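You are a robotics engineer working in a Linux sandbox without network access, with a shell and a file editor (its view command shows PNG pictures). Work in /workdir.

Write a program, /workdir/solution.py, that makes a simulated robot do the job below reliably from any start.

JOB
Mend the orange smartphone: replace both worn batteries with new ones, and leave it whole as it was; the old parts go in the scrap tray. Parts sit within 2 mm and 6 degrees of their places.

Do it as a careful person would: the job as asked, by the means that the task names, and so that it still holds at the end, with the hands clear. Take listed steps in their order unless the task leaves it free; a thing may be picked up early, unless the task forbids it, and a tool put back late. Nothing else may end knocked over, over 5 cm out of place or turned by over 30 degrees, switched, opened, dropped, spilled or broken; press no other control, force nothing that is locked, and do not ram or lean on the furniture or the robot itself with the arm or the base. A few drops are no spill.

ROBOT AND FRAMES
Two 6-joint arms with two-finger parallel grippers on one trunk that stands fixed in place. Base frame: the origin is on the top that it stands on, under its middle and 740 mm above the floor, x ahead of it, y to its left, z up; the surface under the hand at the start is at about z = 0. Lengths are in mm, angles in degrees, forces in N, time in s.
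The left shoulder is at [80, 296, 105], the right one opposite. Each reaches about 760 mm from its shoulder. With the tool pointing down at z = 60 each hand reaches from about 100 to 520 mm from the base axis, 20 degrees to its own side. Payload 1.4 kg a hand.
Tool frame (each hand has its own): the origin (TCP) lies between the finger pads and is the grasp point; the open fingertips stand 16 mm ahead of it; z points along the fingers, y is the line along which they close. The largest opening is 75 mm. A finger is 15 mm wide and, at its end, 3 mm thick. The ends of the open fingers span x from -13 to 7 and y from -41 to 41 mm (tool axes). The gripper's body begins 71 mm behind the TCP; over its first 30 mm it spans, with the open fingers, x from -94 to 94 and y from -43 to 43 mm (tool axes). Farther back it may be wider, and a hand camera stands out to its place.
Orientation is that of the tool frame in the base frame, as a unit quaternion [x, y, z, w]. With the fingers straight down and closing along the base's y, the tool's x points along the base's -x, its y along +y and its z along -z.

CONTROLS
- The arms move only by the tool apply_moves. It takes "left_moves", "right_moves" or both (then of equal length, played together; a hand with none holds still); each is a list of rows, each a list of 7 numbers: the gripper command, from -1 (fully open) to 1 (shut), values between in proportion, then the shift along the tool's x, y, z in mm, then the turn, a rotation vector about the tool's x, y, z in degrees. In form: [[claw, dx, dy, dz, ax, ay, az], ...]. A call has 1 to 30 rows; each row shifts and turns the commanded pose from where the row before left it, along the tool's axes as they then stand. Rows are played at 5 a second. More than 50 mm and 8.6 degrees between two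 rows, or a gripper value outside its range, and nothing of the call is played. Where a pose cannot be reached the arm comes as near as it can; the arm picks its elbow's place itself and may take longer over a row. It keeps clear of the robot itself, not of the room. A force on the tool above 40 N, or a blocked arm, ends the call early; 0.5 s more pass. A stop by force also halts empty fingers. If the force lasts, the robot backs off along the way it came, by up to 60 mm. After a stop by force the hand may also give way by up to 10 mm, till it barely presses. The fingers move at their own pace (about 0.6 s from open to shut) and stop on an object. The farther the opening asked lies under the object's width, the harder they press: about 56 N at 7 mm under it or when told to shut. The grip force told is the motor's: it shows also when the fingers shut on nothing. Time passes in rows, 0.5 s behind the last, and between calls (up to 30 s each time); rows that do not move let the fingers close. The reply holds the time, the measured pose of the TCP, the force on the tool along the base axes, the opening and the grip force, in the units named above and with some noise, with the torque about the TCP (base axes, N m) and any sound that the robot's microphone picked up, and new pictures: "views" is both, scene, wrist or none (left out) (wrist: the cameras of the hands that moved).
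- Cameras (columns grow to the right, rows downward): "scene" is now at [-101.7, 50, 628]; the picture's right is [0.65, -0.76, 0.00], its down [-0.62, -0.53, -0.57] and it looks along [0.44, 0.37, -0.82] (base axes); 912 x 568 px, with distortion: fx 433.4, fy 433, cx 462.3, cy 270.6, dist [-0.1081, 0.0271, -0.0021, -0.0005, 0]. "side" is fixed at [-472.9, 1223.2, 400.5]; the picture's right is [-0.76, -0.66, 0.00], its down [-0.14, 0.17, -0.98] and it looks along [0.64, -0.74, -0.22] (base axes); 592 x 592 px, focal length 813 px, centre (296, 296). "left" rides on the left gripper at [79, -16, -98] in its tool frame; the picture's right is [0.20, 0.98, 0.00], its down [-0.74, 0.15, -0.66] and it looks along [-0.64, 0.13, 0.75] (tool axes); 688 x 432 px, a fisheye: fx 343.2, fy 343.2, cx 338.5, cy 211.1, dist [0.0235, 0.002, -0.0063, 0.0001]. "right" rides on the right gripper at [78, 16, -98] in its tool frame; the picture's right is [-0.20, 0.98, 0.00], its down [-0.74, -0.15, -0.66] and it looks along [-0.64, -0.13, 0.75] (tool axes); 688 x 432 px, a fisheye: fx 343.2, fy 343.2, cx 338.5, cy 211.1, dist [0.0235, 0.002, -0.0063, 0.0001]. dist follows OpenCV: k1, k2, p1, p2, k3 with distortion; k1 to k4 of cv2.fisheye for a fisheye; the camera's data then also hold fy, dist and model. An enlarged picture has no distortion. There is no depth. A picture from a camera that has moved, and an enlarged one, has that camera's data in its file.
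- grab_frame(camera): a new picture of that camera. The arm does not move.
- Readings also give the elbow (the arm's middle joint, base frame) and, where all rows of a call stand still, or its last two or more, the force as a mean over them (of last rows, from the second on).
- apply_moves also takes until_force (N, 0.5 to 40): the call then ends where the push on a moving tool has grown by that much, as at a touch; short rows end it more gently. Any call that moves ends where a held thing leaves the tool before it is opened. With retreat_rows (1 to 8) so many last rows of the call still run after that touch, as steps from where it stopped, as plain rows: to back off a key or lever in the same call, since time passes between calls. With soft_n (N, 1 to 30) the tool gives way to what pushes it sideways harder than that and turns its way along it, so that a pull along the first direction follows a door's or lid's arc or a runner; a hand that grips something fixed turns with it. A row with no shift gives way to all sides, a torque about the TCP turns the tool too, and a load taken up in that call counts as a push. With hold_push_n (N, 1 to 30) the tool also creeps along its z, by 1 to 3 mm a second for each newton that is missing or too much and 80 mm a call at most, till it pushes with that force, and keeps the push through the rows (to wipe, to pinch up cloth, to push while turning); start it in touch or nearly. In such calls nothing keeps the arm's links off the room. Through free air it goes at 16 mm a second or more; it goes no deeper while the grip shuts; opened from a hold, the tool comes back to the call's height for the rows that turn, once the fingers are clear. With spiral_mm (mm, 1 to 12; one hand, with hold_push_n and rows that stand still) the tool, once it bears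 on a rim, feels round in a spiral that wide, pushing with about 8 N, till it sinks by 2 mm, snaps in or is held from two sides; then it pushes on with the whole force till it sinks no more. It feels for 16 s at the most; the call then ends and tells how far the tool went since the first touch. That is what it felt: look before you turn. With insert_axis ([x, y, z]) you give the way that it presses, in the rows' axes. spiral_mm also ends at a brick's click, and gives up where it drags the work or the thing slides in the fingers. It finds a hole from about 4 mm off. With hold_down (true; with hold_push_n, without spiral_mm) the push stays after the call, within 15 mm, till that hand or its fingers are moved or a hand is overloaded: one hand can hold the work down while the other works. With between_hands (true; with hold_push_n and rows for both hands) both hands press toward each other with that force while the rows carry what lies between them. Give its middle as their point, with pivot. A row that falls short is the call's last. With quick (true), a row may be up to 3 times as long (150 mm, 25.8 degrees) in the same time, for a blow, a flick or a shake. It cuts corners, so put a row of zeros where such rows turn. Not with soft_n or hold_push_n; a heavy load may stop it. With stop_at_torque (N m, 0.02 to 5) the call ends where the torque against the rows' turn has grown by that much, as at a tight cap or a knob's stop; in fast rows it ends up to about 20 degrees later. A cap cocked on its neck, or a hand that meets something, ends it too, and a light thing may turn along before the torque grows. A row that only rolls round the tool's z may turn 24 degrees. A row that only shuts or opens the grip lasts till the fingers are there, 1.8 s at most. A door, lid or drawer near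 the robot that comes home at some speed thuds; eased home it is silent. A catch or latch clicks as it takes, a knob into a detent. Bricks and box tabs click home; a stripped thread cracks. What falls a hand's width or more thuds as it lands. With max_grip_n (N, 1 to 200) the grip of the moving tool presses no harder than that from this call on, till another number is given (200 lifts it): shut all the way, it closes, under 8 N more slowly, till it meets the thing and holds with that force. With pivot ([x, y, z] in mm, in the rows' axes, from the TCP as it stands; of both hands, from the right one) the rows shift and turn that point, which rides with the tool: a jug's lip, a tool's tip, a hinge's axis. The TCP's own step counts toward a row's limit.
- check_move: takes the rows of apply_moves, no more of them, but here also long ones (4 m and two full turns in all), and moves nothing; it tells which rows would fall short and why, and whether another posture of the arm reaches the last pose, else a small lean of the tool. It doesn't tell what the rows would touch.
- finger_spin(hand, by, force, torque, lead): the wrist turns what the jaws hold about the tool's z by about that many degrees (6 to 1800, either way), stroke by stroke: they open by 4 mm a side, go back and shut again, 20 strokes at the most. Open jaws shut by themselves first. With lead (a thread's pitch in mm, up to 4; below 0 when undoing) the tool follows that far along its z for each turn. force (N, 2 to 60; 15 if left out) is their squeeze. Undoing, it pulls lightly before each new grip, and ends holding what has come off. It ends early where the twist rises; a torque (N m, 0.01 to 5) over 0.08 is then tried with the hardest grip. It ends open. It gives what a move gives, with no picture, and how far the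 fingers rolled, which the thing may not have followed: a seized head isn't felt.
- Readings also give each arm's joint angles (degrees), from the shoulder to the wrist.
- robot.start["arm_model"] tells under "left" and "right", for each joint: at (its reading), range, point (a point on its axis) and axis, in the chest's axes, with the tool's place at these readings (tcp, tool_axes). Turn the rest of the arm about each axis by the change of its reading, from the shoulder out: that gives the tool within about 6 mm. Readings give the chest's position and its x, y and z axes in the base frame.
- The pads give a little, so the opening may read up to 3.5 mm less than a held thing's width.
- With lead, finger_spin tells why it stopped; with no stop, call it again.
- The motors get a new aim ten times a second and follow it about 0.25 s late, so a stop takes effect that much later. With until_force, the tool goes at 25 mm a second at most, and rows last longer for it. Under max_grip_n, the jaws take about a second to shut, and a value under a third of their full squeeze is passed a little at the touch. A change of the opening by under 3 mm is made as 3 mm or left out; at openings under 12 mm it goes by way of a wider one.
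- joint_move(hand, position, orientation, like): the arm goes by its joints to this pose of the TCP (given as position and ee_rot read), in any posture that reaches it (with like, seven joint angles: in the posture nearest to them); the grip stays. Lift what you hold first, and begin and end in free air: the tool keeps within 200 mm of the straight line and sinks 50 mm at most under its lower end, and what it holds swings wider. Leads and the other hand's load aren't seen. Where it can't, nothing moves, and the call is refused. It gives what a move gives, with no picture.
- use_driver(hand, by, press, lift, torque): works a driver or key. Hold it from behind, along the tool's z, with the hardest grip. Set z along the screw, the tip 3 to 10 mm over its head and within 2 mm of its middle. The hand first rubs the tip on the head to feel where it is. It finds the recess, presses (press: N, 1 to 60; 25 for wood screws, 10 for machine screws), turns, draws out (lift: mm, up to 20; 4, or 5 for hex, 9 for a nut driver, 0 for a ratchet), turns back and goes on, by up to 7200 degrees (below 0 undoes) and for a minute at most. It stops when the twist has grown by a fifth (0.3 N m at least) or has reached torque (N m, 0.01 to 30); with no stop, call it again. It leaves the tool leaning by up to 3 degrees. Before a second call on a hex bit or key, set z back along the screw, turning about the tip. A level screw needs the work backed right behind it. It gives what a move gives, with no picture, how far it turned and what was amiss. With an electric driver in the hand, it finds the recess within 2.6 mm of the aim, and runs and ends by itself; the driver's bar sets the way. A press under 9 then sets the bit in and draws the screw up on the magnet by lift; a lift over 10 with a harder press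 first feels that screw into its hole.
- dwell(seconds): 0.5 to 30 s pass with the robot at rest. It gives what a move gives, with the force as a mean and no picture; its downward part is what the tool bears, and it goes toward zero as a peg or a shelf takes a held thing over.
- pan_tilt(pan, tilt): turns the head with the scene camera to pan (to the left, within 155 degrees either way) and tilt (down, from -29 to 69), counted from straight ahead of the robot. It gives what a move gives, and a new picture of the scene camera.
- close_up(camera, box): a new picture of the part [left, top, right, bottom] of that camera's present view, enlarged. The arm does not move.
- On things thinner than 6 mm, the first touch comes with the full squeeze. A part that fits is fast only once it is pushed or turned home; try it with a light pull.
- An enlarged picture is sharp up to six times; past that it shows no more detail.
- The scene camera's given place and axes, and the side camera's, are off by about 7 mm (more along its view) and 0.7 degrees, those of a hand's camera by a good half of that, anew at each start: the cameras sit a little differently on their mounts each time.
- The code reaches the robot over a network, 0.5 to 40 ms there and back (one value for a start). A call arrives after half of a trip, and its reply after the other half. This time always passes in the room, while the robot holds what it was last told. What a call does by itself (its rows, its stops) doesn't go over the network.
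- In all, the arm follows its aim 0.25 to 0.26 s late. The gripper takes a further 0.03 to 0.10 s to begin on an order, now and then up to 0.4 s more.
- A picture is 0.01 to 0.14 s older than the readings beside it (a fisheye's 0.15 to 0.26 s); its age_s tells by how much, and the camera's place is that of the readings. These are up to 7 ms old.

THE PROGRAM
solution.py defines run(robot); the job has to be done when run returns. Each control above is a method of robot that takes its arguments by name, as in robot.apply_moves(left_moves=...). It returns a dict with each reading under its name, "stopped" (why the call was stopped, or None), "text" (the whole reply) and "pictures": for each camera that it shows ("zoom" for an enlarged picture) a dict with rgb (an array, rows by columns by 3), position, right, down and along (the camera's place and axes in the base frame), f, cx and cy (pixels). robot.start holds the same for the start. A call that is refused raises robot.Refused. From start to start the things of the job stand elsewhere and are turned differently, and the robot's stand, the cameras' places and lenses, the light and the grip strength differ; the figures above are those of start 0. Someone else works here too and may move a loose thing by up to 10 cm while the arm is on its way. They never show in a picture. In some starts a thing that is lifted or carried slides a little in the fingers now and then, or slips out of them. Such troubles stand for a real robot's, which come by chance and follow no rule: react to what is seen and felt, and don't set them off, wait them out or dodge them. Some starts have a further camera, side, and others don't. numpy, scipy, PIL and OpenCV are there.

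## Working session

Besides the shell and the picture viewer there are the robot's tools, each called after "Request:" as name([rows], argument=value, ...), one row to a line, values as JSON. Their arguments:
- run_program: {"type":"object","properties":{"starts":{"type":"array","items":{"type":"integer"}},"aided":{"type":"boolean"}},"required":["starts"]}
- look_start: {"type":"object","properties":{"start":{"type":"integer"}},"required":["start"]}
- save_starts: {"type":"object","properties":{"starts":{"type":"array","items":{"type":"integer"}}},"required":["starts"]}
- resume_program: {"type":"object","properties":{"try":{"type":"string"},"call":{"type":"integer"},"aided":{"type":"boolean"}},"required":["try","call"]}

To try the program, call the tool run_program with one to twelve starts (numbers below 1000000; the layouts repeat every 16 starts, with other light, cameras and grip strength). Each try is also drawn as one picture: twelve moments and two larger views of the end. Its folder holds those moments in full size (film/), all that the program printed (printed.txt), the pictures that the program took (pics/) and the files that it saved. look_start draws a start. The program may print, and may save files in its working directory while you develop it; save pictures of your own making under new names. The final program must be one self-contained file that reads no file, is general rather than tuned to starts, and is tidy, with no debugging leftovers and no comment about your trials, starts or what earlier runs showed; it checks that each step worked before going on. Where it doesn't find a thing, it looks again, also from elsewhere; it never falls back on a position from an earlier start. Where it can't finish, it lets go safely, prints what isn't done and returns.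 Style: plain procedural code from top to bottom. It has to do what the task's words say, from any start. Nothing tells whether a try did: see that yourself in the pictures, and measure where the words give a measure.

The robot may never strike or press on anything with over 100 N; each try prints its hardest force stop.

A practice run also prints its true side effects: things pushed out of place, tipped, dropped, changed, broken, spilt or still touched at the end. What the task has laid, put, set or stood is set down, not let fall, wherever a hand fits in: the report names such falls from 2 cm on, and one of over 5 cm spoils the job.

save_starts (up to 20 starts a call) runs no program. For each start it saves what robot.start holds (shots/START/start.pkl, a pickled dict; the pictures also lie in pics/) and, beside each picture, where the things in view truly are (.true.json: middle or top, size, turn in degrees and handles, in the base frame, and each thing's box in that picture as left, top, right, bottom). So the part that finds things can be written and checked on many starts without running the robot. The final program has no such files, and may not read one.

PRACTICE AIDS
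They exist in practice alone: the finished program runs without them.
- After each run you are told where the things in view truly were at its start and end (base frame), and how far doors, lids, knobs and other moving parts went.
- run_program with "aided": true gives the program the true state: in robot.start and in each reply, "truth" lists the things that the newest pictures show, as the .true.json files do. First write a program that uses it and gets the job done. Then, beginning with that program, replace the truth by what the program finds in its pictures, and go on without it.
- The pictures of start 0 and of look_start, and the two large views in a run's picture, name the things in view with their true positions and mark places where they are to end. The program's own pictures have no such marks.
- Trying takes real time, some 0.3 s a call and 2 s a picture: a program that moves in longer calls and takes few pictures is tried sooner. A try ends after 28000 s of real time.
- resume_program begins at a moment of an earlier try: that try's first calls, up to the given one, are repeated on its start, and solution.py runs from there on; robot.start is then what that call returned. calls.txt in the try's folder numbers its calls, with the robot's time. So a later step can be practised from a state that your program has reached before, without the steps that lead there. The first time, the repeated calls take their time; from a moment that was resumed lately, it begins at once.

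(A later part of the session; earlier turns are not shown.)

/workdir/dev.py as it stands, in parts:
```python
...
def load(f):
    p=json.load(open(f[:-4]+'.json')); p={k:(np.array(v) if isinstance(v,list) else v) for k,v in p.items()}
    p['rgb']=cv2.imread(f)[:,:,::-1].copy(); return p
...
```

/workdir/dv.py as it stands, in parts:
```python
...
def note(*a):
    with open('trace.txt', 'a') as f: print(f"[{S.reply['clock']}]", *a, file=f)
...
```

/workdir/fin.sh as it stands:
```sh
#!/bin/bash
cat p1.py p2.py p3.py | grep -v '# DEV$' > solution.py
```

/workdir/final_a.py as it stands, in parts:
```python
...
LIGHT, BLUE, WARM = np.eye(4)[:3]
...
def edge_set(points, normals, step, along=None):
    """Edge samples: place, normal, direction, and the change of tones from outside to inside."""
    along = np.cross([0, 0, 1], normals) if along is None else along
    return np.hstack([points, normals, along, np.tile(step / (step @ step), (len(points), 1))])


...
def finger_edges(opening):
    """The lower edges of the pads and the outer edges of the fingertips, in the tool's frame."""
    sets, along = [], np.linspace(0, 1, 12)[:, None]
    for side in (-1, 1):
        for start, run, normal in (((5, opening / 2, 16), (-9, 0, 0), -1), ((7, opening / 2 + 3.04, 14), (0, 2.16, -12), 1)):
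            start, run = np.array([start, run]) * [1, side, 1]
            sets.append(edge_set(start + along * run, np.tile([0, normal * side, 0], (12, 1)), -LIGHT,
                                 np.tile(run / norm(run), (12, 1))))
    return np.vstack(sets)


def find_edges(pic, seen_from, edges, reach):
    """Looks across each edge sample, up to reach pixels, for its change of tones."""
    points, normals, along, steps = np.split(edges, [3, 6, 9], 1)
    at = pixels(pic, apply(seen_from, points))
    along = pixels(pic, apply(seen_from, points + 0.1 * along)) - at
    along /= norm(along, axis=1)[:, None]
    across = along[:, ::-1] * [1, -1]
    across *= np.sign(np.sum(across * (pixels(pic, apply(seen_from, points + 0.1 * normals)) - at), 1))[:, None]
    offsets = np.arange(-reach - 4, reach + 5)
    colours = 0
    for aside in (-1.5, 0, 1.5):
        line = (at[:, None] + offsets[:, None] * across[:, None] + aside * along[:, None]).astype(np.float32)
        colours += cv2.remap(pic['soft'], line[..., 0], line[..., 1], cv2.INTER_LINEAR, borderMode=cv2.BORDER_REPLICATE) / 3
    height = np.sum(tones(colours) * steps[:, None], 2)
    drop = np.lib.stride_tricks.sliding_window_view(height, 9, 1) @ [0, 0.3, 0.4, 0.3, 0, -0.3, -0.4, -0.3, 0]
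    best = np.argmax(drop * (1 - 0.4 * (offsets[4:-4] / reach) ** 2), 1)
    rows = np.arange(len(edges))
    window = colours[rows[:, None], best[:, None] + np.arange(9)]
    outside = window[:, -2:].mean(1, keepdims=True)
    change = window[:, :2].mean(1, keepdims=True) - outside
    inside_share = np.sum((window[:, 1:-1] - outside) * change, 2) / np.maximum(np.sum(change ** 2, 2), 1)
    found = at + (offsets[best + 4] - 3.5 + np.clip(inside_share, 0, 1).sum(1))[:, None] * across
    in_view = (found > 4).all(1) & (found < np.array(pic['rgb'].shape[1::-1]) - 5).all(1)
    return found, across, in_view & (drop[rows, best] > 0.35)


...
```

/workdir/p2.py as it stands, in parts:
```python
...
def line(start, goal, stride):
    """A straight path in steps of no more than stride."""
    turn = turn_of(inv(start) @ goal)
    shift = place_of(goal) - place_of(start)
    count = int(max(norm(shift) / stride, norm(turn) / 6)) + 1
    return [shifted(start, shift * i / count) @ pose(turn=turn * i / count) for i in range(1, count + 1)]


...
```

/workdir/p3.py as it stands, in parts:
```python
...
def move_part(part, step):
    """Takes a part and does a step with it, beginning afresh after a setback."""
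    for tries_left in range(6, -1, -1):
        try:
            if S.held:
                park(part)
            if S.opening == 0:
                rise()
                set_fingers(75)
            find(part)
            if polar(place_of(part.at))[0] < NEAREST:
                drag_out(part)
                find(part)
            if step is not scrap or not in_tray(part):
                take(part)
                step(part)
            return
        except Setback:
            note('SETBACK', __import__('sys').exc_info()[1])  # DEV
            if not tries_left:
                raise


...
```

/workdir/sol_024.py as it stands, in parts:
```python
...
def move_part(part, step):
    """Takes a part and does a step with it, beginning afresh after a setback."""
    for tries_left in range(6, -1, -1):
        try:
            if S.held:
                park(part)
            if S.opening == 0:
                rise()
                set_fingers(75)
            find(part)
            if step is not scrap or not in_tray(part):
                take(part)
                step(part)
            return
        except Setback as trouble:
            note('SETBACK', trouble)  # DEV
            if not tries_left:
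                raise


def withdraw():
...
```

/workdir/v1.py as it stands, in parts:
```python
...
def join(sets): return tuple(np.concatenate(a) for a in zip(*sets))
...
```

```bash
cd /workdir && cat > chk.py <<'E'
import sys,glob,json,re,numpy as np,cv2
run=sys.argv[1]; rows=[]
for d in sorted(glob.glob(f'runs/{run}_start*')):
    fs=sorted(glob.glob(d+'/pics/*_zoom.json'))
    P=[]
    for f in fs:
        j=json.load(open(f)); p=np.array(j['position']); a=np.array(j['along']); dn=np.array(j['down'])
        h=a-dn; h[2]=0; h/=np.linalg.norm(h)
        P.append(p+80*h-[0,0,114])
    P=np.array(P); phone=P[-1,:2]
    on=(abs(P[:,0]-phone[0])<45)&(abs(P[:,1]-phone[1])<80)
    seq=[];
    for i,p in enumerate(P):
        if not seq or on[i]!=on[i-1] or (not on[i] and np.linalg.norm(p[:2]-P[i-1,:2])>35): seq.append([on[i],i,0])
        seq[-1][2]+=1
    print(d[5:], len(seq), ' '.join(('P' if o else 't')+str(n) for o,i,n in seq))
    last=[s for s in seq if s[0]]
    k=last[-2][1]+last[-2][2]-1
    ims=[cv2.resize(cv2.imread(fs[i].replace('.json','.png')),(250,250),interpolation=cv2.INTER_AREA) for i in (k,-1)]
    cv2.putText(ims[0],d.split('start')[1],(4,18),0,0.6,(0,0,255),2)
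    rows.append(np.hstack(ims))
while len(rows)%3: rows.append(0*rows[0])
cv2.imwrite('tmp/a.png',np.vstack([np.hstack(rows[i:i+3]) for i in range(0,len(rows),3)]))
E
python chk.py 027; python chk.py 028
```

```text
027_start103 25 t1 P5 t1 P5 t1 P4 t1 P4 t1 P5 t3 P4 t2 t5 P5 t4 P5 t5 P7 t5 P7 t4 P6 t4 P7
027_start106 31 t1 t1 P6 t1 P6 t1 P4 t1 P5 t1 P5 t2 P6 t1 t1 t1 t3 t1 t1 P6 t3 t1 P6 t4 P7 t4 P7 t4 P7 t4 P7
027_start107 28 t1 P5 t1 P5 t4 t1 P4 t1 P4 t1 P4 t2 P5 t2 t4 P6 t5 P6 t4 P7 t4 P8 t3 t1 t4 P7 t4 P8
027_start108 25 t1 P6 t1 P4 t1 P4 t1 P4 t1 P4 t2 P4 t2 t5 P5 t5 P5 t4 P7 t5 P7 t4 P7 t5 P7
027_start109 26 t1 P5 t1 P4 t1 P5 t1 P4 t1 P9 t3 P4 t2 t1 t3 P6 t4 P4 t4 P7 t4 P7 t5 P6 t5 P7
027_start110 25 t1 P5 t1 P4 t1 P4 t1 P5 t1 P6 t2 P7 t2 t5 P5 t5 P5 t4 P7 t5 P7 t4 P7 t4 P7
027_start111 25 t1 P7 t1 P4 t1 P6 t1 P4 t5 P4 t2 P5 t2 t5 P6 t4 P5 t5 P8 t5 P6 t4 P8 t4 P8
027_start112 25 t1 P6 t1 P5 t1 P5 t1 P4 t1 P4 t3 P4 t2 t4 P6 t5 P5 t5 P7 t4 P7 t8 P6 t4 P7
028_start2000 25 t1 P5 t1 P5 t1 P4 t1 P4 t1 P4 t2 P4 t2 t4 P5 t4 P5 t4 P7 t5 P7 t5 P7 t4 P7
028_start2001 28 t1 t1 P5 t1 P4 t1 P6 t1 P4 t1 P5 t1 t2 P5 t2 t1 t4 P6 t4 P6 t4 P6 t5 P8 t4 P7 t4 P7
028_start2002 26 t1 P6 t1 P6 t1 P4 t1 P7 t1 P4 t3 P4 t1 t1 t5 P5 t4 P5 t4 P7 t5 P8 t4 P7 t4 P8
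028_start2003 27 t1 P5 t1 P5 t1 P6 t1 P4 t1 P5 t3 P4 t2 t6 P5 t4 P5 t4 P1 t4 P9 t5 P6 t5 P7 t5 P7
028_start2004 26 t1 P9 t1 P6 t1 P4 t1 P5 t1 P7 t3 P4 t2 t1 t4 P4 t4 P5 t5 P7 t4 P6 t4 P6 t4 P7
028_start2005 26 t1 P5 t1 P4 t1 P4 t1 P5 t5 t1 P7 t3 P4 t2 t5 P4 t5 P5 t5 P8 t4 P7 t4 P7 t4 P7
028_start2006 45 t1 P3 t2 t1 t2 P2 t1 P1 t3 t1 t4 t1 t2 P4 t2 P3 t1 t2 t4 t1 P1 t3 t5 t1 P1 t5 t1 t3 t1 t8 t5 P1 t4 P1 t1 t4 t1 P2 t1 P2 t1 t2 t1 t6 P1
028_start2007 26 t1 t1 P4 t1 P5 t1 P5 t1 P4 t1 P4 t3 P5 t2 t6 P5 t5 P5 t4 P7 t4 P6 t4 P7 t4 P7
028_start2008 28 t1 t1 t1 P4 t1 P5 t1 P4 t1 P4 t1 P7 t3 P5 t2 t1 t3 P5 t6 P7 t4 P7 t5 P6 t4 P9 t4 P7
028_start2009 27 t1 P5 t1 P4 t1 P5 t1 P5 t1 P4 t3 P4 t2 t5 P5 t5 P6 t8 P8 t5 P7 t4 P7 t4 P2 t4 P2
028_start2010 33 t1 t1 P4 t1 P5 t1 P4 t1 P5 t1 P4 t1 t1 t1 P4 t2 t1 t1 t1 t1 t1 P5 t3 t1 P5 t4 P7 t4 P7 t4 P6 t4 P7
028_start2011 32 t1 P6 t1 P4 t1 P4 t1 P4 t1 P4 t3 P4 t2 t4 P2 t5 t4 P5 t4 P6 t1 P2 t4 P7 t4 P4 t1 P2 t4 P2 t3 P2
```

View /workdir/tmp/a.png

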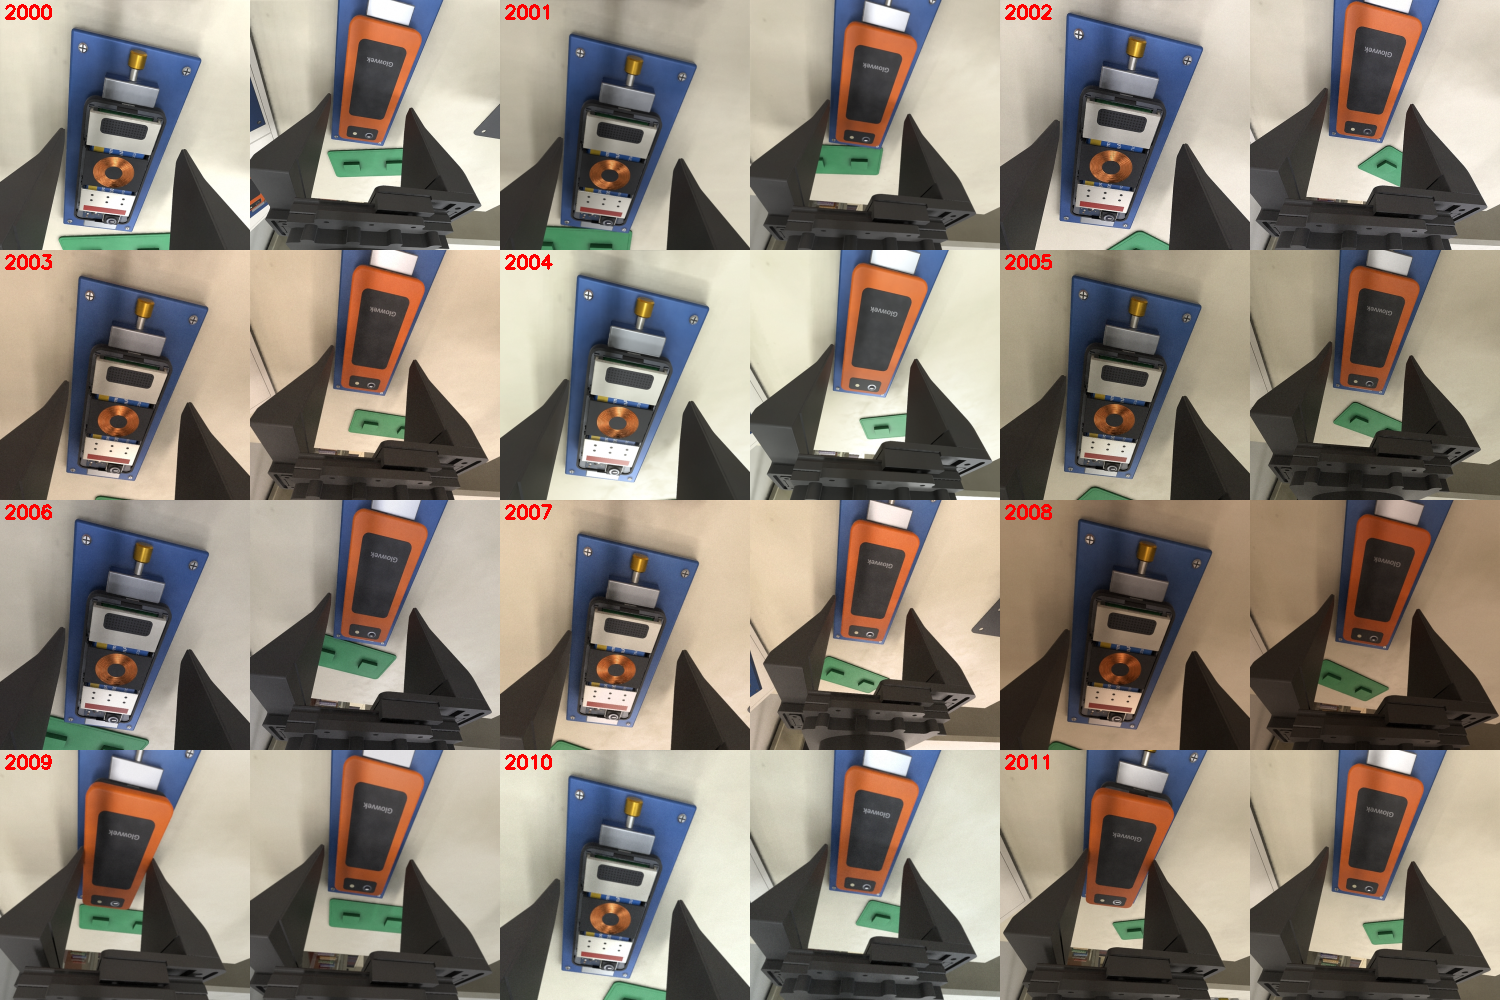

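```bash
cd /workdir && python - <<'E'
import re
def sub(f, *pairs):
    s = open(f).read()
    for a, b in pairs:
        assert s.count(a) == 1, (f, a, s.count(a))
        s = s.replace(a, b)
    open(f, 'w').write(s)
for f in ('p2.py','p3.py','dv.py'):
    s=open(f).read(); s=re.sub(r'\bcamera\(\)', 'hand_camera()', s); open(f,'w').write(s)
sub('p1.py',
('''        for start, run, normal in (((5, opening / 2, 16), (-9, 0, 0), -1), ((7, opening / 2 + 3.04, 14), (0, 2.16, -12), 1)):
            start, run = np.array([start, run]) * [1, side, 1]
            sets.append(edge_set(start + along * run, np.tile([0, normal * side, 0], (12, 1)), -LIGHT,
                                 np.tile(run / norm(run), (12, 1))))
''','''        for start, stretch, normal in (((5, opening / 2, 16), (-9, 0, 0), -1),
                                       ((7, opening / 2 + 3.04, 14), (0, 2.16, -12), 1)):
            start, stretch = np.array([start, stretch]) * [1, side, 1]
            sets.append(edge_set(start + along * stretch, np.tile([0, normal * side, 0], (12, 1)), -LIGHT,
                                 np.tile(stretch / norm(stretch), (12, 1))))
'''),
('''        line = (at[:, None] + offsets[:, None] * across[:, None] + aside * along[:, None]).astype(np.float32)
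        colours += cv2.remap(pic['soft'], line[..., 0], line[..., 1], cv2.INTER_LINEAR, borderMode=cv2.BORDER_REPLICATE) / 3
''','''        cut = (at[:, None] + offsets[:, None] * across[:, None] + aside * along[:, None]).astype(np.float32)
        colours += cv2.remap(pic['soft'], cut[..., 0], cut[..., 1], cv2.INTER_LINEAR, borderMode=cv2.BORDER_REPLICATE) / 3
'''))
sub('p3.py', ('''        except Setback:
            note('SETBACK', __import__('sys').exc_info()[1])  # DEV
            if not tries_left:
                raise
''','''        except Setback as trouble:
            note('SETBACK', trouble)  # DEV
            if not tries_left:
                raise
            print(f'Trying again, since {trouble}.')
'''))
E
./fin.sh; python -c "import solution"; diff final_a.py solution.py | grep '^>' | cut -c1-130; cp solution.py final_b.py
python - <<'E'
s=open('/workdir/chk.py').read()
s=s.replace("k=last[-2][1]+last[-2][2]-1","F=[json.load(open(f))['cx'] for f in fs]; k=max(i for i in range(len(fs)) if abs(F[i]-F[0])<1 and on[i])")
s=s.replace("    print(d[5:], len(seq), ' '.join(('P' if o else 't')+str(n) for o,i,n in seq))\n","")
open('/workdir/chk.py','w').write(s)
E
```

```text
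>         for start, stretch, normal in (((5, opening / 2, 16), (-9, 0, 0), -1),
>                                        ((7, opening / 2 + 3.04, 14), (0, 2.16, -12), 1)):
>             start, stretch = np.array([start, stretch]) * [1, side, 1]
>             sets.append(edge_set(start + along * stretch, np.tile([0, normal * side, 0], (12, 1)), -LIGHT,
>                                  np.tile(stretch / norm(stretch), (12, 1))))
>         cut = (at[:, None] + offsets[:, None] * across[:, None] + aside * along[:, None]).astype(np.float32)
>         colours += cv2.remap(pic['soft'], cut[..., 0], cut[..., 1], cv2.INTER_LINEAR, borderMode=cv2.BORDER_REPLICATE) / 3
> def hand_camera():
>     yield from (where for _, where in matches(S.pic, hand_camera(), part, around, reach, turn))
>         where, agreed = fit_part(S.pic, hand_camera(), part, guess, spread, (14, 7, 3))
>             askew, better = fit_part(S.pic, hand_camera(), part, where, (6, 6, 10, 12, 12, 8), (20, 10, 5, 3))
>         seen = coloured_area(S.pic, hand_camera(), pose((*place_of(tray)[:2], 20)), 170, is_red, (130, 100))
>         except Setback as trouble:
>             print(f'Trying again, since {trouble}.')
```

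Request:
run_program(starts=[31004,31005,31006,31007,31008,31009,31010,31011,31012,31013,31014,31015])

```text
start 31004: the program ran to its end; ended at 553 s after 416 calls; force stops 0; side effects: none; picture: runs/029_start31004/film.png
truly, at the start (base frame, mm): blue battery middle [359.0, 515.0, 14.0], turned -79.0 degrees; blue battery middle [280.0, 500.0, 14.0], turned -79.0 degrees; phone cover middle [319.0, 348.0, 29.0], turned -90.0 degrees; scrap tray top [349.0, 163.0, 4.0], turned -90.0 degrees; power bank cover middle [404.0, -188.0, 10.0], turned -90.0 degrees; black work mat middle [354.0, -188.0, 2.0], turned -90.0 degrees; orange phone leaflet middle [568.0, 331.0, 133.0], turned -95.0 degrees; scrap tray middle [349.0, 163.0, 11.0], turned -90.0 degrees; power bank case middle [312.0, -188.0, 10.0], turned -90.0 degrees; power bank leaflet middle [583.0, -188.0, 133.0], turned -90.0 degrees; green parts mat middle [320.0, 507.0, 5.0], turned -79.0 degrees; charge display middle [389.0, -8.0, 14.0], turned -90.0 degrees; small parts mat middle [349.0, -8.0, 5.0], turned -90.0 degrees; charger board middle [315.0, -8.0, 14.0], turned -90.0 degrees
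truly, at the end (base frame, mm): blue battery middle [319.0, 355.0, 26.0], turned -90.0 degrees; blue battery middle [319.0, 321.0, 26.0], turned -90.0 degrees; phone cover middle [319.0, 348.0, 29.0], turned -90.0 degrees; worn battery middle [375.0, 163.0, 8.0], turned 180.0 degrees; worn battery middle [316.0, 162.0, 8.0], turned -179.0 degrees; scrap tray top [349.0, 163.0, 4.0], turned -90.0 degrees; power bank cover middle [404.0, -188.0, 10.0], turned -90.0 degrees; black work mat middle [354.0, -188.0, 2.0], turned -90.0 degrees; power bank case middle [312.0, -188.0, 10.0], turned -90.0 degrees; green parts mat middle [320.0, 507.0, 5.0], turned -79.0 degrees; power bank leaflet middle [583.0, -188.0, 133.0], turned -90.0 degrees; scrap tray middle [349.0, 163.0, 11.0], turned -90.0 degrees; orange phone leaflet middle [568.0, 331.0, 133.0], turned -95.0 degrees; charge display middle [389.0, -8.0, 14.0], turned -90.0 degrees; small parts mat middle [349.0, -8.0, 5.0], turned -90.0 degrees; charger board middle [315.0, -8.0, 14.0], turned -90.0 degrees

start 31005: the program ran to its end; ended at 604 s after 479 calls; force stops 0; side effects: none; picture: runs/029_start31005/film.png
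truly, at the start (base frame, mm): blue battery middle [303.0, 540.0, 14.0], turned -69.0 degrees; blue battery middle [228.0, 511.0, 14.0], turned -69.0 degrees; phone cover middle [269.0, 348.0, 29.0], turned -90.0 degrees; scrap tray top [299.0, 163.0, 4.0], turned -90.0 degrees; orange phone leaflet middle [512.0, 407.0, 133.0], turned -83.0 degrees; power bank cover middle [354.0, -188.0, 10.0], turned -90.0 degrees; power bank leaflet middle [533.0, -188.0, 133.0], turned -90.0 degrees; black work mat middle [304.0, -188.0, 2.0], turned -90.0 degrees; scrap tray middle [299.0, 163.0, 11.0], turned -90.0 degrees; power bank case middle [262.0, -188.0, 10.0], turned -90.0 degrees; green parts mat middle [266.0, 526.0, 5.0], turned -69.0 degrees; charge display middle [339.0, -8.0, 14.0], turned -90.0 degrees; small parts mat middle [299.0, -8.0, 5.0], turned -90.0 degrees; charger board middle [265.0, -8.0, 14.0], turned -90.0 degrees
truly, at the end (base frame, mm): blue battery middle [269.0, 355.0, 26.0], turned -90.0 degrees; blue battery middle [269.0, 321.0, 26.0], turned -90.0 degrees; phone cover middle [269.0, 348.0, 29.0], turned -90.0 degrees; worn battery middle [324.0, 167.0, 8.0], turned 180.0 degrees; worn battery middle [275.0, 161.0, 8.0], turned 180.0 degrees; scrap tray top [299.0, 163.0, 4.0], turned -90.0 degrees; power bank cover middle [354.0, -188.0, 10.0], turned -90.0 degrees; power bank leaflet middle [533.0, -188.0, 133.0], turned -90.0 degrees; black work mat middle [304.0, -188.0, 2.0], turned -90.0 degrees; green parts mat middle [266.0, 526.0, 5.0], turned -69.0 degrees; power bank case middle [262.0, -188.0, 10.0], turned -90.0 degrees; scrap tray middle [299.0, 163.0, 11.0], turned -90.0 degrees; orange phone leaflet middle [512.0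, 407.0, 133.0], turned -83.0 degrees; charge display middle [339.0, -8.0, 14.0], turned -90.0 degrees; small parts mat middle [299.0, -8.0, 5.0], turned -90.0 degrees; charger board middle [265.0, -8.0, 14.0], turned -90.0 degrees

start 31006: the program ran to its end; ended at 529 s after 423 calls; force stops 0; side effects: none; picture: runs/029_start31006/film.png
truly, at the start (base frame, mm): blue battery middle [360.0, 505.0, 14.0], turned -111.0 degrees; blue battery middle [286.0, 534.0, 14.0], turned -111.0 degrees; phone cover middle [319.0, 348.0, 29.0], turned -90.0 degrees; scrap tray top [349.0, 163.0, 4.0], turned -90.0 degrees; orange phone leaflet middle [539.0, 294.0, 133.0], turned -90.0 degrees; power bank cover middle [404.0, -188.0, 10.0], turned -90.0 degrees; black work mat middle [354.0, -188.0, 2.0], turned -90.0 degrees; scrap tray middle [349.0, 163.0, 11.0], turned -90.0 degrees; power bank case middle [312.0, -188.0, 10.0], turned -90.0 degrees; power bank leaflet middle [583.0, -188.0, 133.0], turned -90.0 degrees; green parts mat middle [323.0, 519.0, 5.0], turned -111.0 degrees; charge display middle [389.0, -8.0, 14.0], turned -90.0 degrees; small parts mat middle [349.0, -8.0, 5.0], turned -90.0 degrees; charger board middle [315.0, -8.0, 14.0], turned -90.0 degrees
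truly, at the end (base frame, mm): blue battery middle [319.0, 355.0, 26.0], turned -90.0 degrees; blue battery middle [319.0, 322.0, 26.0], turned -90.0 degrees; phone cover middle [319.0, 348.0, 29.0], turned -90.0 degrees; worn battery middle [375.0, 163.0, 8.0], turned 179.0 degrees; worn battery middle [326.0, 160.0, 8.0], turned 179.0 degrees; scrap tray top [349.0, 163.0, 4.0], turned -90.0 degrees; power bank cover middle [404.0, -188.0, 10.0], turned -90.0 degrees; black work mat middle [354.0, -188.0, 2.0], turned -90.0 degrees; power bank case middle [312.0, -188.0, 10.0], turned -90.0 degrees; power bank leaflet middle [583.0, -188.0, 133.0], turned -90.0 degrees; green parts mat middle [323.0, 519.0, 5.0], turned -111.0 degrees; scrap tray middle [349.0, 163.0, 11.0], turned -90.0 degrees; orange phone leaflet middle [539.0, 294.0, 133.0], turned -90.0 degrees; charge display middle [389.0, -8.0, 14.0], turned -90.0 degrees; small parts mat middle [349.0, -8.0, 5.0], turned -90.0 degrees; charger board middle [315.0, -8.0, 14.0], turned -90.0 degrees

start 31007: the program ran to its end; ended at 561 s after 444 calls; force stops 0; side effects: none; picture: runs/029_start31007/film.png
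truly, at the start (base frame, mm): blue battery middle [393.0, 591.0, 14.0], turned -79.0 degrees; blue battery middle [314.0, 576.0, 14.0], turned -79.0 degrees; phone cover middle [369.0, 398.0, 29.0], turned -90.0 degrees; scrap tray top [399.0, 213.0, 4.0], turned -90.0 degrees; black work mat middle [404.0, -138.0, 2.0], turned -90.0 degrees; power bank cover middle [454.0, -138.0, 10.0], turned -90.0 degrees; power bank case middle [362.0, -138.0, 10.0], turned -90.0 degrees; green parts mat middle [353.0, 584.0, 5.0], turned -79.0 degrees; power bank leaflet middle [633.0, -138.0, 133.0], turned -90.0 degrees; charge display middle [439.0, 42.0, 14.0], turned -90.0 degrees; charger board middle [365.0, 42.0, 14.0], turned -90.0 degrees; small parts mat middle [399.0, 42.0, 5.0], turned -90.0 degrees
truly, at the end (base frame, mm): blue battery middle [369.0, 405.0, 26.0], turned -90.0 degrees; blue battery middle [369.0, 372.0, 26.0], turned -90.0 degrees; phone cover middle [369.0, 398.0, 29.0], turned -90.0 degrees; worn battery middle [423.0, 211.0, 8.0], turned 180.0 degrees; worn battery middle [370.0, 212.0, 8.0], turned -178.0 degrees; scrap tray top [399.0, 213.0, 4.0], turned -90.0 degrees; black work mat middle [404.0, -138.0, 2.0], turned -90.0 degrees; power bank cover middle [454.0, -138.0, 10.0], turned -90.0 degrees; power bank case middle [362.0, -138.0, 10.0], turned -90.0 degrees; scrap tray middle [399.0, 213.0, 11.0], turned -90.0 degrees; green parts mat middle [353.0, 584.0, 5.0], turned -79.0 degrees; power bank leaflet middle [633.0, -138.0, 133.0], turned -90.0 degrees; charge display middle [439.0, 42.0, 14.0], turned -90.0 degrees; charger board middle [365.0, 42.0, 14.0], turned -90.0 degrees; small parts mat middle [399.0, 42.0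, 5.0], turned -90.0 degrees; orange phone leaflet middle [636.0, 500.0, 133.0], turned -93.0 degrees

start 31008: the program ran to its end; ended at 528 s after 415 calls; force stops 0; side effects: none; picture: runs/029_start31008/film.png
truly, at the start (base frame, mm): blue battery middle [269.0, 522.0, 14.0], turned -75.0 degrees; blue battery middle [191.0, 501.0, 14.0], turned -75.0 degrees; phone cover middle [269.0, 348.0, 29.0], turned -90.0 degrees; scrap tray top [299.0, 163.0, 4.0], turned -90.0 degrees; power bank cover middle [354.0, -188.0, 10.0], turned -90.0 degrees; scrap tray middle [299.0, 163.0, 11.0], turned -90.0 degrees; power bank leaflet middle [533.0, -188.0, 133.0], turned -90.0 degrees; black work mat middle [304.0, -188.0, 2.0], turned -90.0 degrees; power bank case middle [262.0, -188.0, 10.0], turned -90.0 degrees; orange phone leaflet middle [488.0, 445.0, 133.0], turned -91.0 degrees; charge display middle [339.0, -8.0, 14.0], turned -90.0 degrees; small parts mat middle [299.0, -8.0, 5.0], turned -90.0 degrees; charger board middle [265.0, -8.0, 14.0], turned -90.0 degrees; green parts mat middle [230.0, 511.0, 5.0], turned -75.0 degrees
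truly, at the end (base frame, mm): blue battery middle [269.0, 355.0, 26.0], turned -90.0 degrees; blue battery middle [269.0, 322.0, 26.0], turned -90.0 degrees; phone cover middle [269.0, 348.0, 29.0], turned -90.0 degrees; worn battery middle [321.0, 164.0, 8.0], turned -179.0 degrees; worn battery middle [272.0, 163.0, 8.0], turned -180.0 degrees; scrap tray top [299.0, 163.0, 4.0], turned -90.0 degrees; power bank cover middle [354.0, -188.0, 10.0], turned -90.0 degrees; power bank leaflet middle [533.0, -188.0, 133.0], turned -90.0 degrees; black work mat middle [304.0, -188.0, 2.0], turned -90.0 degrees; green parts mat middle [230.0, 511.0, 5.0], turned -75.0 degrees; power bank case middle [262.0, -188.0, 10.0], turned -90.0 degrees; orange phone leaflet middle [488.0, 445.0, 133.0], turned -91.0 degrees; scrap tray middle [299.0, 163.0, 11.0], turned -90.0 degrees; charge display middle [339.0, -8.0, 14.0], turned -90.0 degrees; small parts mat middle [299.0, -8.0, 5.0], turned -90.0 degrees; charger board middle [265.0, -8.0, 14.0], turned -90.0 degrees

start 31009: the program ran to its end; ended at 548 s after 440 calls; force stops 0; side effects: none; picture: runs/029_start31009/film.png
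truly, at the start (base frame, mm): blue battery middle [433.0, 562.0, 14.0], turned -81.0 degrees; blue battery middle [354.0, 549.0, 14.0], turned -81.0 degrees; phone cover middle [369.0, 398.0, 29.0], turned -90.0 degrees; scrap tray top [399.0, 213.0, 4.0], turned -90.0 degrees; black work mat middle [404.0, -138.0, 2.0], turned -90.0 degrees; power bank cover middle [454.0, -138.0, 10.0], turned -90.0 degrees; power bank case middle [362.0, -138.0, 10.0], turned -90.0 degrees; green parts mat middle [394.0, 555.0, 5.0], turned -81.0 degrees; power bank leaflet middle [633.0, -138.0, 133.0], turned -90.0 degrees; charger board middle [365.0, 42.0, 14.0], turned -90.0 degrees; charge display middle [439.0, 42.0, 14.0], turned -90.0 degrees; small parts mat middle [399.0, 42.0, 5.0], turned -90.0 degrees
truly, at the end (base frame, mm): blue battery middle [369.0, 405.0, 26.0], turned -90.0 degrees; blue battery middle [369.0, 371.0, 26.0], turned -90.0 degrees; phone cover middle [369.0, 398.0, 29.0], turned -90.0 degrees; worn battery middle [423.0, 215.0, 8.0], turned 180.0 degrees; worn battery middle [382.0, 216.0, 8.0], turned 178.0 degrees; scrap tray top [399.0, 213.0, 4.0], turned -90.0 degrees; black work mat middle [404.0, -138.0, 2.0], turned -90.0 degrees; power bank cover middle [454.0, -138.0, 10.0], turned -90.0 degrees; power bank case middle [362.0, -138.0, 10.0], turned -90.0 degrees; scrap tray middle [399.0, 213.0, 11.0], turned -90.0 degrees; green parts mat middle [394.0, 555.0, 5.0], turned -81.0 degrees; power bank leaflet middle [633.0, -138.0, 133.0], turned -90.0 degrees; charger board middle [365.0, 42.0, 14.0], turned -90.0 degrees; charge display middle [439.0, 42.0, 14.0], turned -90.0 degrees; small parts mat middle [399.0, 42.0,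 5.0], turned -90.0 degrees; orange phone leaflet middle [645.0, 419.0, 133.0], turned -91.0 degrees

start 31010: the program ran to its end; ended at 663 s after 481 calls; force stops 0; side effects: none; picture: runs/029_start31010/film.png
truly, at the start (base frame, mm): blue battery middle [250.0, 515.0, 14.0], turned -119.0 degrees; blue battery middle [179.0, 553.0, 14.0], turned -119.0 degrees; phone cover middle [319.0, 348.0, 29.0], turned -90.0 degrees; scrap tray top [349.0, 163.0, 4.0], turned -90.0 degrees; power bank cover middle [404.0, -188.0, 10.0], turned -90.0 degrees; black work mat middle [354.0, -188.0, 2.0], turned -90.0 degrees; scrap tray middle [349.0, 163.0, 11.0], turned -90.0 degrees; power bank case middle [312.0, -188.0, 10.0], turned -90.0 degrees; orange phone leaflet middle [570.0, 381.0, 133.0], turned -90.0 degrees; power bank leaflet middle [583.0, -188.0, 133.0], turned -90.0 degrees; charge display middle [389.0, -8.0, 14.0], turned -90.0 degrees; small parts mat middle [349.0, -8.0, 5.0], turned -90.0 degrees; charger board middle [315.0, -8.0, 14.0], turned -90.0 degrees; green parts mat middle [214.0, 534.0, 5.0], turned -119.0 degrees
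truly, at the end (base frame, mm): blue battery middle [319.0, 355.0, 26.0], turned -90.0 degrees; blue battery middle [319.0, 321.0, 26.0], turned -90.0 degrees; phone cover middle [319.0, 348.0, 29.0], turned -90.0 degrees; worn battery middle [372.0, 159.0, 8.0], turned 180.0 degrees; worn battery middle [323.0, 163.0, 8.0], turned -180.0 degrees; scrap tray top [349.0, 163.0, 4.0], turned -90.0 degrees; power bank cover middle [404.0, -188.0, 10.0], turned -90.0 degrees; black work mat middle [354.0, -188.0, 2.0], turned -90.0 degrees; power bank case middle [312.0, -188.0, 10.0], turned -90.0 degrees; power bank leaflet middle [583.0, -188.0, 133.0], turned -90.0 degrees; scrap tray middle [349.0, 163.0, 11.0], turned -90.0 degrees; green parts mat middle [214.0, 534.0, 5.0], turned -119.0 degrees; orange phone leaflet middle [570.0, 381.0, 133.0], turned -90.0 degrees; charge display middle [389.0, -8.0, 14.0], turned -90.0 degrees; small parts mat middle [349.0, -8.0, 5.0], turned -90.0 degrees; charger board middle [315.0, -8.0, 14.0], turned -90.0 degrees

start 31011: the program ran to its end; ended at 529 s after 412 calls; force stops 0; side effects: none; picture: runs/029_start31011/film.png
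truly, at the start (base frame, mm): blue battery middle [281.0, 550.0, 14.0], turned -93.0 degrees; blue battery middle [201.0, 554.0, 14.0], turned -93.0 degrees; phone cover middle [319.0, 348.0, 29.0], turned -90.0 degrees; scrap tray top [349.0, 163.0, 4.0], turned -90.0 degrees; power bank cover middle [404.0, -188.0, 10.0], turned -90.0 degrees; orange phone leaflet middle [559.0, 286.0, 133.0], turned -87.0 degrees; black work mat middle [354.0, -188.0, 2.0], turned -90.0 degrees; scrap tray middle [349.0, 163.0, 11.0], turned -90.0 degrees; power bank case middle [312.0, -188.0, 10.0], turned -90.0 degrees; power bank leaflet middle [583.0, -188.0, 133.0], turned -90.0 degrees; charge display middle [389.0, -8.0, 14.0], turned -90.0 degrees; small parts mat middle [349.0, -8.0, 5.0], turned -90.0 degrees; charger board middle [315.0, -8.0, 14.0], turned -90.0 degrees; green parts mat middle [241.0, 552.0, 5.0], turned -93.0 degrees
truly, at the end (base frame, mm): blue battery middle [319.0, 355.0, 26.0], turned -90.0 degrees; blue battery middle [319.0, 322.0, 26.0], turned -90.0 degrees; phone cover middle [319.0, 348.0, 29.0], turned -90.0 degrees; worn battery middle [373.0, 163.0, 8.0], turned 178.0 degrees; worn battery middle [314.0, 162.0, 8.0], turned 178.0 degrees; scrap tray top [349.0, 163.0, 4.0], turned -90.0 degrees; power bank cover middle [404.0, -188.0, 10.0], turned -90.0 degrees; black work mat middle [354.0, -188.0, 2.0], turned -90.0 degrees; power bank case middle [312.0, -188.0, 10.0], turned -90.0 degrees; power bank leaflet middle [583.0, -188.0, 133.0], turned -90.0 degrees; scrap tray middle [349.0, 163.0, 11.0], turned -90.0 degrees; green parts mat middle [241.0, 552.0, 5.0], turned -93.0 degrees; orange phone leaflet middle [559.0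, 286.0, 133.0], turned -87.0 degrees; charge display middle [389.0, -8.0, 14.0], turned -90.0 degrees; small parts mat middle [349.0, -8.0, 5.0], turned -90.0 degrees; charger board middle [315.0, -8.0, 14.0], turned -90.0 degrees

start 31012: the program ran to its end; ended at 549 s after 419 calls; force stops 0; side effects: none; picture: runs/029_start31012/film.png
truly, at the start (base frame, mm): blue battery middle [205.0, 605.0, 14.0], turned -68.0 degrees; blue battery middle [131.0, 575.0, 14.0], turned -68.0 degrees; phone cover middle [269.0, 398.0, 29.0], turned -90.0 degrees; scrap tray top [299.0, 213.0, 4.0], turned -90.0 degrees; green parts mat middle [168.0, 590.0, 5.0], turned -68.0 degrees; power bank cover middle [354.0, -138.0, 10.0], turned -90.0 degrees; power bank leaflet middle [533.0, -138.0, 133.0], turned -90.0 degrees; black work mat middle [304.0, -138.0, 2.0], turned -90.0 degrees; power bank case middle [262.0, -138.0, 10.0], turned -90.0 degrees; charge display middle [339.0, 42.0, 14.0], turned -90.0 degrees; small parts mat middle [299.0, 42.0, 5.0], turned -90.0 degrees; charger board middle [265.0, 42.0, 14.0], turned -90.0 degrees; orange phone leaflet middle [524.0, 422.0, 133.0], turned -84.0 degrees; scrap tray middle [299.0, 213.0, 11.0], turned -90.0 degrees
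truly, at the end (base frame, mm): blue battery middle [269.0, 405.0, 26.0], turned -90.0 degrees; blue battery middle [269.0, 372.0, 26.0], turned -90.0 degrees; phone cover middle [269.0, 398.0, 29.0], turned -90.0 degrees; worn battery middle [323.0, 212.0, 8.0], turned -180.0 degrees; worn battery middle [275.0, 215.0, 8.0], turned -179.0 degrees; scrap tray top [299.0, 213.0, 4.0], turned -90.0 degrees; power bank cover middle [354.0, -138.0, 10.0], turned -90.0 degrees; power bank leaflet middle [533.0, -138.0, 133.0], turned -90.0 degrees; scrap tray middle [299.0, 213.0, 11.0], turned -90.0 degrees; black work mat middle [304.0, -138.0, 2.0], turned -90.0 degrees; power bank case middle [262.0, -138.0, 10.0], turned -90.0 degrees; green parts mat middle [168.0, 590.0, 5.0], turned -68.0 degrees; orange phone leaflet middle [524.0, 422.0, 133.0], turned -84.0 degrees; charge display middle [339.0, 42.0, 14.0], turned -90.0 degrees; charger board middle [265.0, 42.0, 14.0], turned -90.0 degrees; small parts mat middle [299.0, 42.0, 5.0], turned -90.0 degrees

start 31013: the program ran to its end; ended at 563 s after 439 calls; force stops 0; side effects: none; picture: runs/029_start31013/film.png
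truly, at the start (base frame, mm): blue battery middle [305.0, 540.0, 14.0], turned -114.0 degrees; blue battery middle [232.0, 573.0, 14.0], turned -114.0 degrees; phone cover middle [319.0, 348.0, 29.0], turned -90.0 degrees; scrap tray top [349.0, 163.0, 4.0], turned -90.0 degrees; orange phone leaflet middle [553.0, 287.0, 133.0], turned -91.0 degrees; power bank cover middle [404.0, -188.0, 10.0], turned -90.0 degrees; black work mat middle [354.0, -188.0, 2.0], turned -90.0 degrees; scrap tray middle [349.0, 163.0, 11.0], turned -90.0 degrees; power bank case middle [312.0, -188.0, 10.0], turned -90.0 degrees; power bank leaflet middle [583.0, -188.0, 133.0], turned -90.0 degrees; charge display middle [389.0, -8.0, 14.0], turned -90.0 degrees; green parts mat middle [268.0, 556.0, 5.0], turned -114.0 degrees; small parts mat middle [349.0, -8.0, 5.0], turned -90.0 degrees; charger board middle [315.0, -8.0, 14.0], turned -90.0 degrees
truly, at the end (base frame, mm): blue battery middle [319.0, 355.0, 26.0], turned -90.0 degrees; blue battery middle [319.0, 321.0, 26.0], turned -90.0 degrees; phone cover middle [319.0, 348.0, 29.0], turned -90.0 degrees; worn battery middle [373.0, 163.0, 8.0], turned -180.0 degrees; worn battery middle [325.0, 162.0, 8.0], turned -180.0 degrees; scrap tray top [349.0, 163.0, 4.0], turned -90.0 degrees; power bank cover middle [404.0, -188.0, 10.0], turned -90.0 degrees; black work mat middle [354.0, -188.0, 2.0], turned -90.0 degrees; power bank case middle [312.0, -188.0, 10.0], turned -90.0 degrees; power bank leaflet middle [583.0, -188.0, 133.0], turned -90.0 degrees; scrap tray middle [349.0, 163.0, 11.0], turned -90.0 degrees; green parts mat middle [268.0, 557.0, 5.0], turned -114.0 degrees; orange phone leaflet middle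 [553.0, 287.0, 133.0], turned -91.0 degrees; charge display middle [389.0, -8.0, 14.0], turned -90.0 degrees; small parts mat middle [349.0, -8.0, 5.0], turned -90.0 degrees; charger board middle [315.0, -8.0, 14.0], turned -90.0 degrees
Trying again, since the speaker has slipped out.

start 31014: the program ran to its end; ended at 596 s after 472 calls; force stops 0; side effects: none; picture: runs/029_start31014/film.png
truly, at the start (base frame, mm): blue battery middle [373.0, 546.0, 14.0], turned -101.0 degrees; blue battery middle [294.0, 561.0, 14.0], turned -101.0 degrees; phone cover middle [319.0, 398.0, 29.0], turned -90.0 degrees; scrap tray top [349.0, 213.0, 4.0], turned -90.0 degrees; power bank cover middle [404.0, -138.0, 10.0], turned -90.0 degrees; green parts mat middle [334.0, 553.0, 5.0], turned -101.0 degrees; black work mat middle [354.0, -138.0, 2.0], turned -90.0 degrees; power bank case middle [312.0, -138.0, 10.0], turned -90.0 degrees; power bank leaflet middle [583.0, -138.0, 133.0], turned -90.0 degrees; charge display middle [389.0, 42.0, 14.0], turned -90.0 degrees; small parts mat middle [349.0, 42.0, 5.0], turned -90.0 degrees; charger board middle [315.0, 42.0, 14.0], turned -90.0 degrees
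truly, at the end (base frame, mm): blue battery middle [319.0, 405.0, 26.0], turned -90.0 degrees; blue battery middle [319.0, 372.0, 26.0], turned -90.0 degrees; phone cover middle [319.0, 398.0, 29.0], turned -90.0 degrees; worn battery middle [372.0, 212.0, 8.0], turned -180.0 degrees; worn battery middle [323.0, 210.0, 8.0], turned -178.0 degrees; scrap tray top [349.0, 213.0, 4.0], turned -90.0 degrees; power bank cover middle [404.0, -138.0, 10.0], turned -90.0 degrees; black work mat middle [354.0, -138.0, 2.0], turned -90.0 degrees; green parts mat middle [334.0, 553.0, 5.0], turned -101.0 degrees; scrap tray middle [349.0, 213.0, 11.0], turned -90.0 degrees; power bank case middle [312.0, -138.0, 10.0], turned -90.0 degrees; power bank leaflet middle [583.0, -138.0, 133.0], turned -90.0 degrees; orange phone leaflet middle [595.0, 409.0, 133.0], turned -93.0 degrees; charge display middle [389.0, 42.0, 14.0], turned -90.0 degrees; charger board middle [315.0, 42.0, 14.0], turned -90.0 degrees; small parts mat middle [349.0, 42.0, 5.0], turned -90.0 degrees
Trying again, since the cover has slipped out.
Trying again, since the cover has slipped out.

start 31015: the program ran to its end; ended at 546 s after 438 calls; force stops 0; side effects: none; picture: runs/029_start31015/film.png
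truly, at the start (base frame, mm): blue battery middle [303.0, 563.0, 14.0], turned -115.0 degrees; blue battery middle [230.0, 596.0, 14.0], turned -115.0 degrees; phone cover middle [269.0, 348.0, 29.0], turned -90.0 degrees; scrap tray top [299.0, 163.0, 4.0], turned -90.0 degrees; power bank cover middle [354.0, -188.0, 10.0], turned -90.0 degrees; power bank leaflet middle [533.0, -188.0, 133.0], turned -90.0 degrees; orange phone leaflet middle [530.0, 418.0, 133.0], turned -85.0 degrees; black work mat middle [304.0, -188.0, 2.0], turned -90.0 degrees; scrap tray middle [299.0, 163.0, 11.0], turned -90.0 degrees; power bank case middle [262.0, -188.0, 10.0], turned -90.0 degrees; charge display middle [339.0, -8.0, 14.0], turned -90.0 degrees; small parts mat middle [299.0, -8.0, 5.0], turned -90.0 degrees; green parts mat middle [266.0, 579.0, 5.0], turned -115.0 degrees; charger board middle [265.0, -8.0, 14.0], turned -90.0 degrees
truly, at the end (base frame, mm): blue battery middle [269.0, 355.0, 26.0], turned -90.0 degrees; blue battery middle [269.0, 322.0, 26.0], turned -90.0 degrees; phone cover middle [269.0, 348.0, 29.0], turned -90.0 degrees; worn battery middle [324.0, 162.0, 8.0], turned 180.0 degrees; worn battery middle [272.0, 171.0, 8.0], turned 180.0 degrees; scrap tray top [299.0, 163.0, 4.0], turned -90.0 degrees; power bank cover middle [354.0, -188.0, 10.0], turned -90.0 degrees; power bank leaflet middle [533.0, -188.0, 133.0], turned -90.0 degrees; black work mat middle [304.0, -188.0, 2.0], turned -90.0 degrees; power bank case middle [262.0, -188.0, 10.0], turned -90.0 degrees; scrap tray middle [299.0, 163.0, 11.0], turned -90.0 degrees; orange phone leaflet middle [530.0, 418.0, 133.0], turned -85.0 degrees; green parts mat middle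 [266.0, 579.0, 5.0], turned -115.0 degrees; charge display middle [339.0, -8.0, 14.0], turned -90.0 degrees; small parts mat middle [299.0, -8.0, 5.0], turned -90.0 degrees; charger board middle [265.0, -8.0, 14.0], turned -90.0 degrees
Trying again, since the shield has slipped out.
```

```bash
cd /workdir && python chk.py 029; python - <<'E'
import glob,json,numpy as np,cv2
ims=[]
for s in (31010,31005):
    d=f'runs/029_start{s}'
    fs=sorted(glob.glob(d+'/pics/*_zoom.json'))
    hi=[i for i,f in enumerate(fs) if json.load(open(f))['position'][2]>205]
    print(s,len(fs),hi,[json.load(open(fs[i]))['position'] for i in hi][:20])
    if s==31010:
        for i in ([hi[1]-2,hi[1]-1]+hi[1:]+[hi[-1]+1] if len(hi)>1 else []):
            im=cv2.resize(cv2.imread(fs[i].replace('.json','.png')),(240,240),interpolation=cv2.INTER_AREA); cv2.putText(im,str(i),(4,18),0,0.6,(0,0,255),2); ims.append(im)
ims=ims[:24]
while len(ims)%6 or not ims: ims.append(np.zeros((240,240,3),np.uint8))
cv2.imwrite('tmp/b.png',np.vstack([np.hstack(ims[i:i+6]) for i in range(0,len(ims),6)]))
E
```

```text
31010 121 [0, 63, 64, 65, 66, 67, 68, 69, 70, 71, 72, 73, 74] [[180.6, 529.3, 223.7], [27.4, 414.0, 240.8], [33.4, 397.8, 238.4], [68.2, 413.7, 238.5], [-0.8, 401.4, 239.1], [76.9, 195.3, 238.8], [126.0, 219.8, 237.8], [159.8, 268.7, 237.1], [161.6, 324.6, 237.0], [133.0, 377.3, 237.7], [82.6, 404.8, 237.9], [22.3, 398.7, 237.5], [-3.5, 526.0, 238.3]]
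31005 122 [0] [[174.7, 527.4, 224.5]]
```

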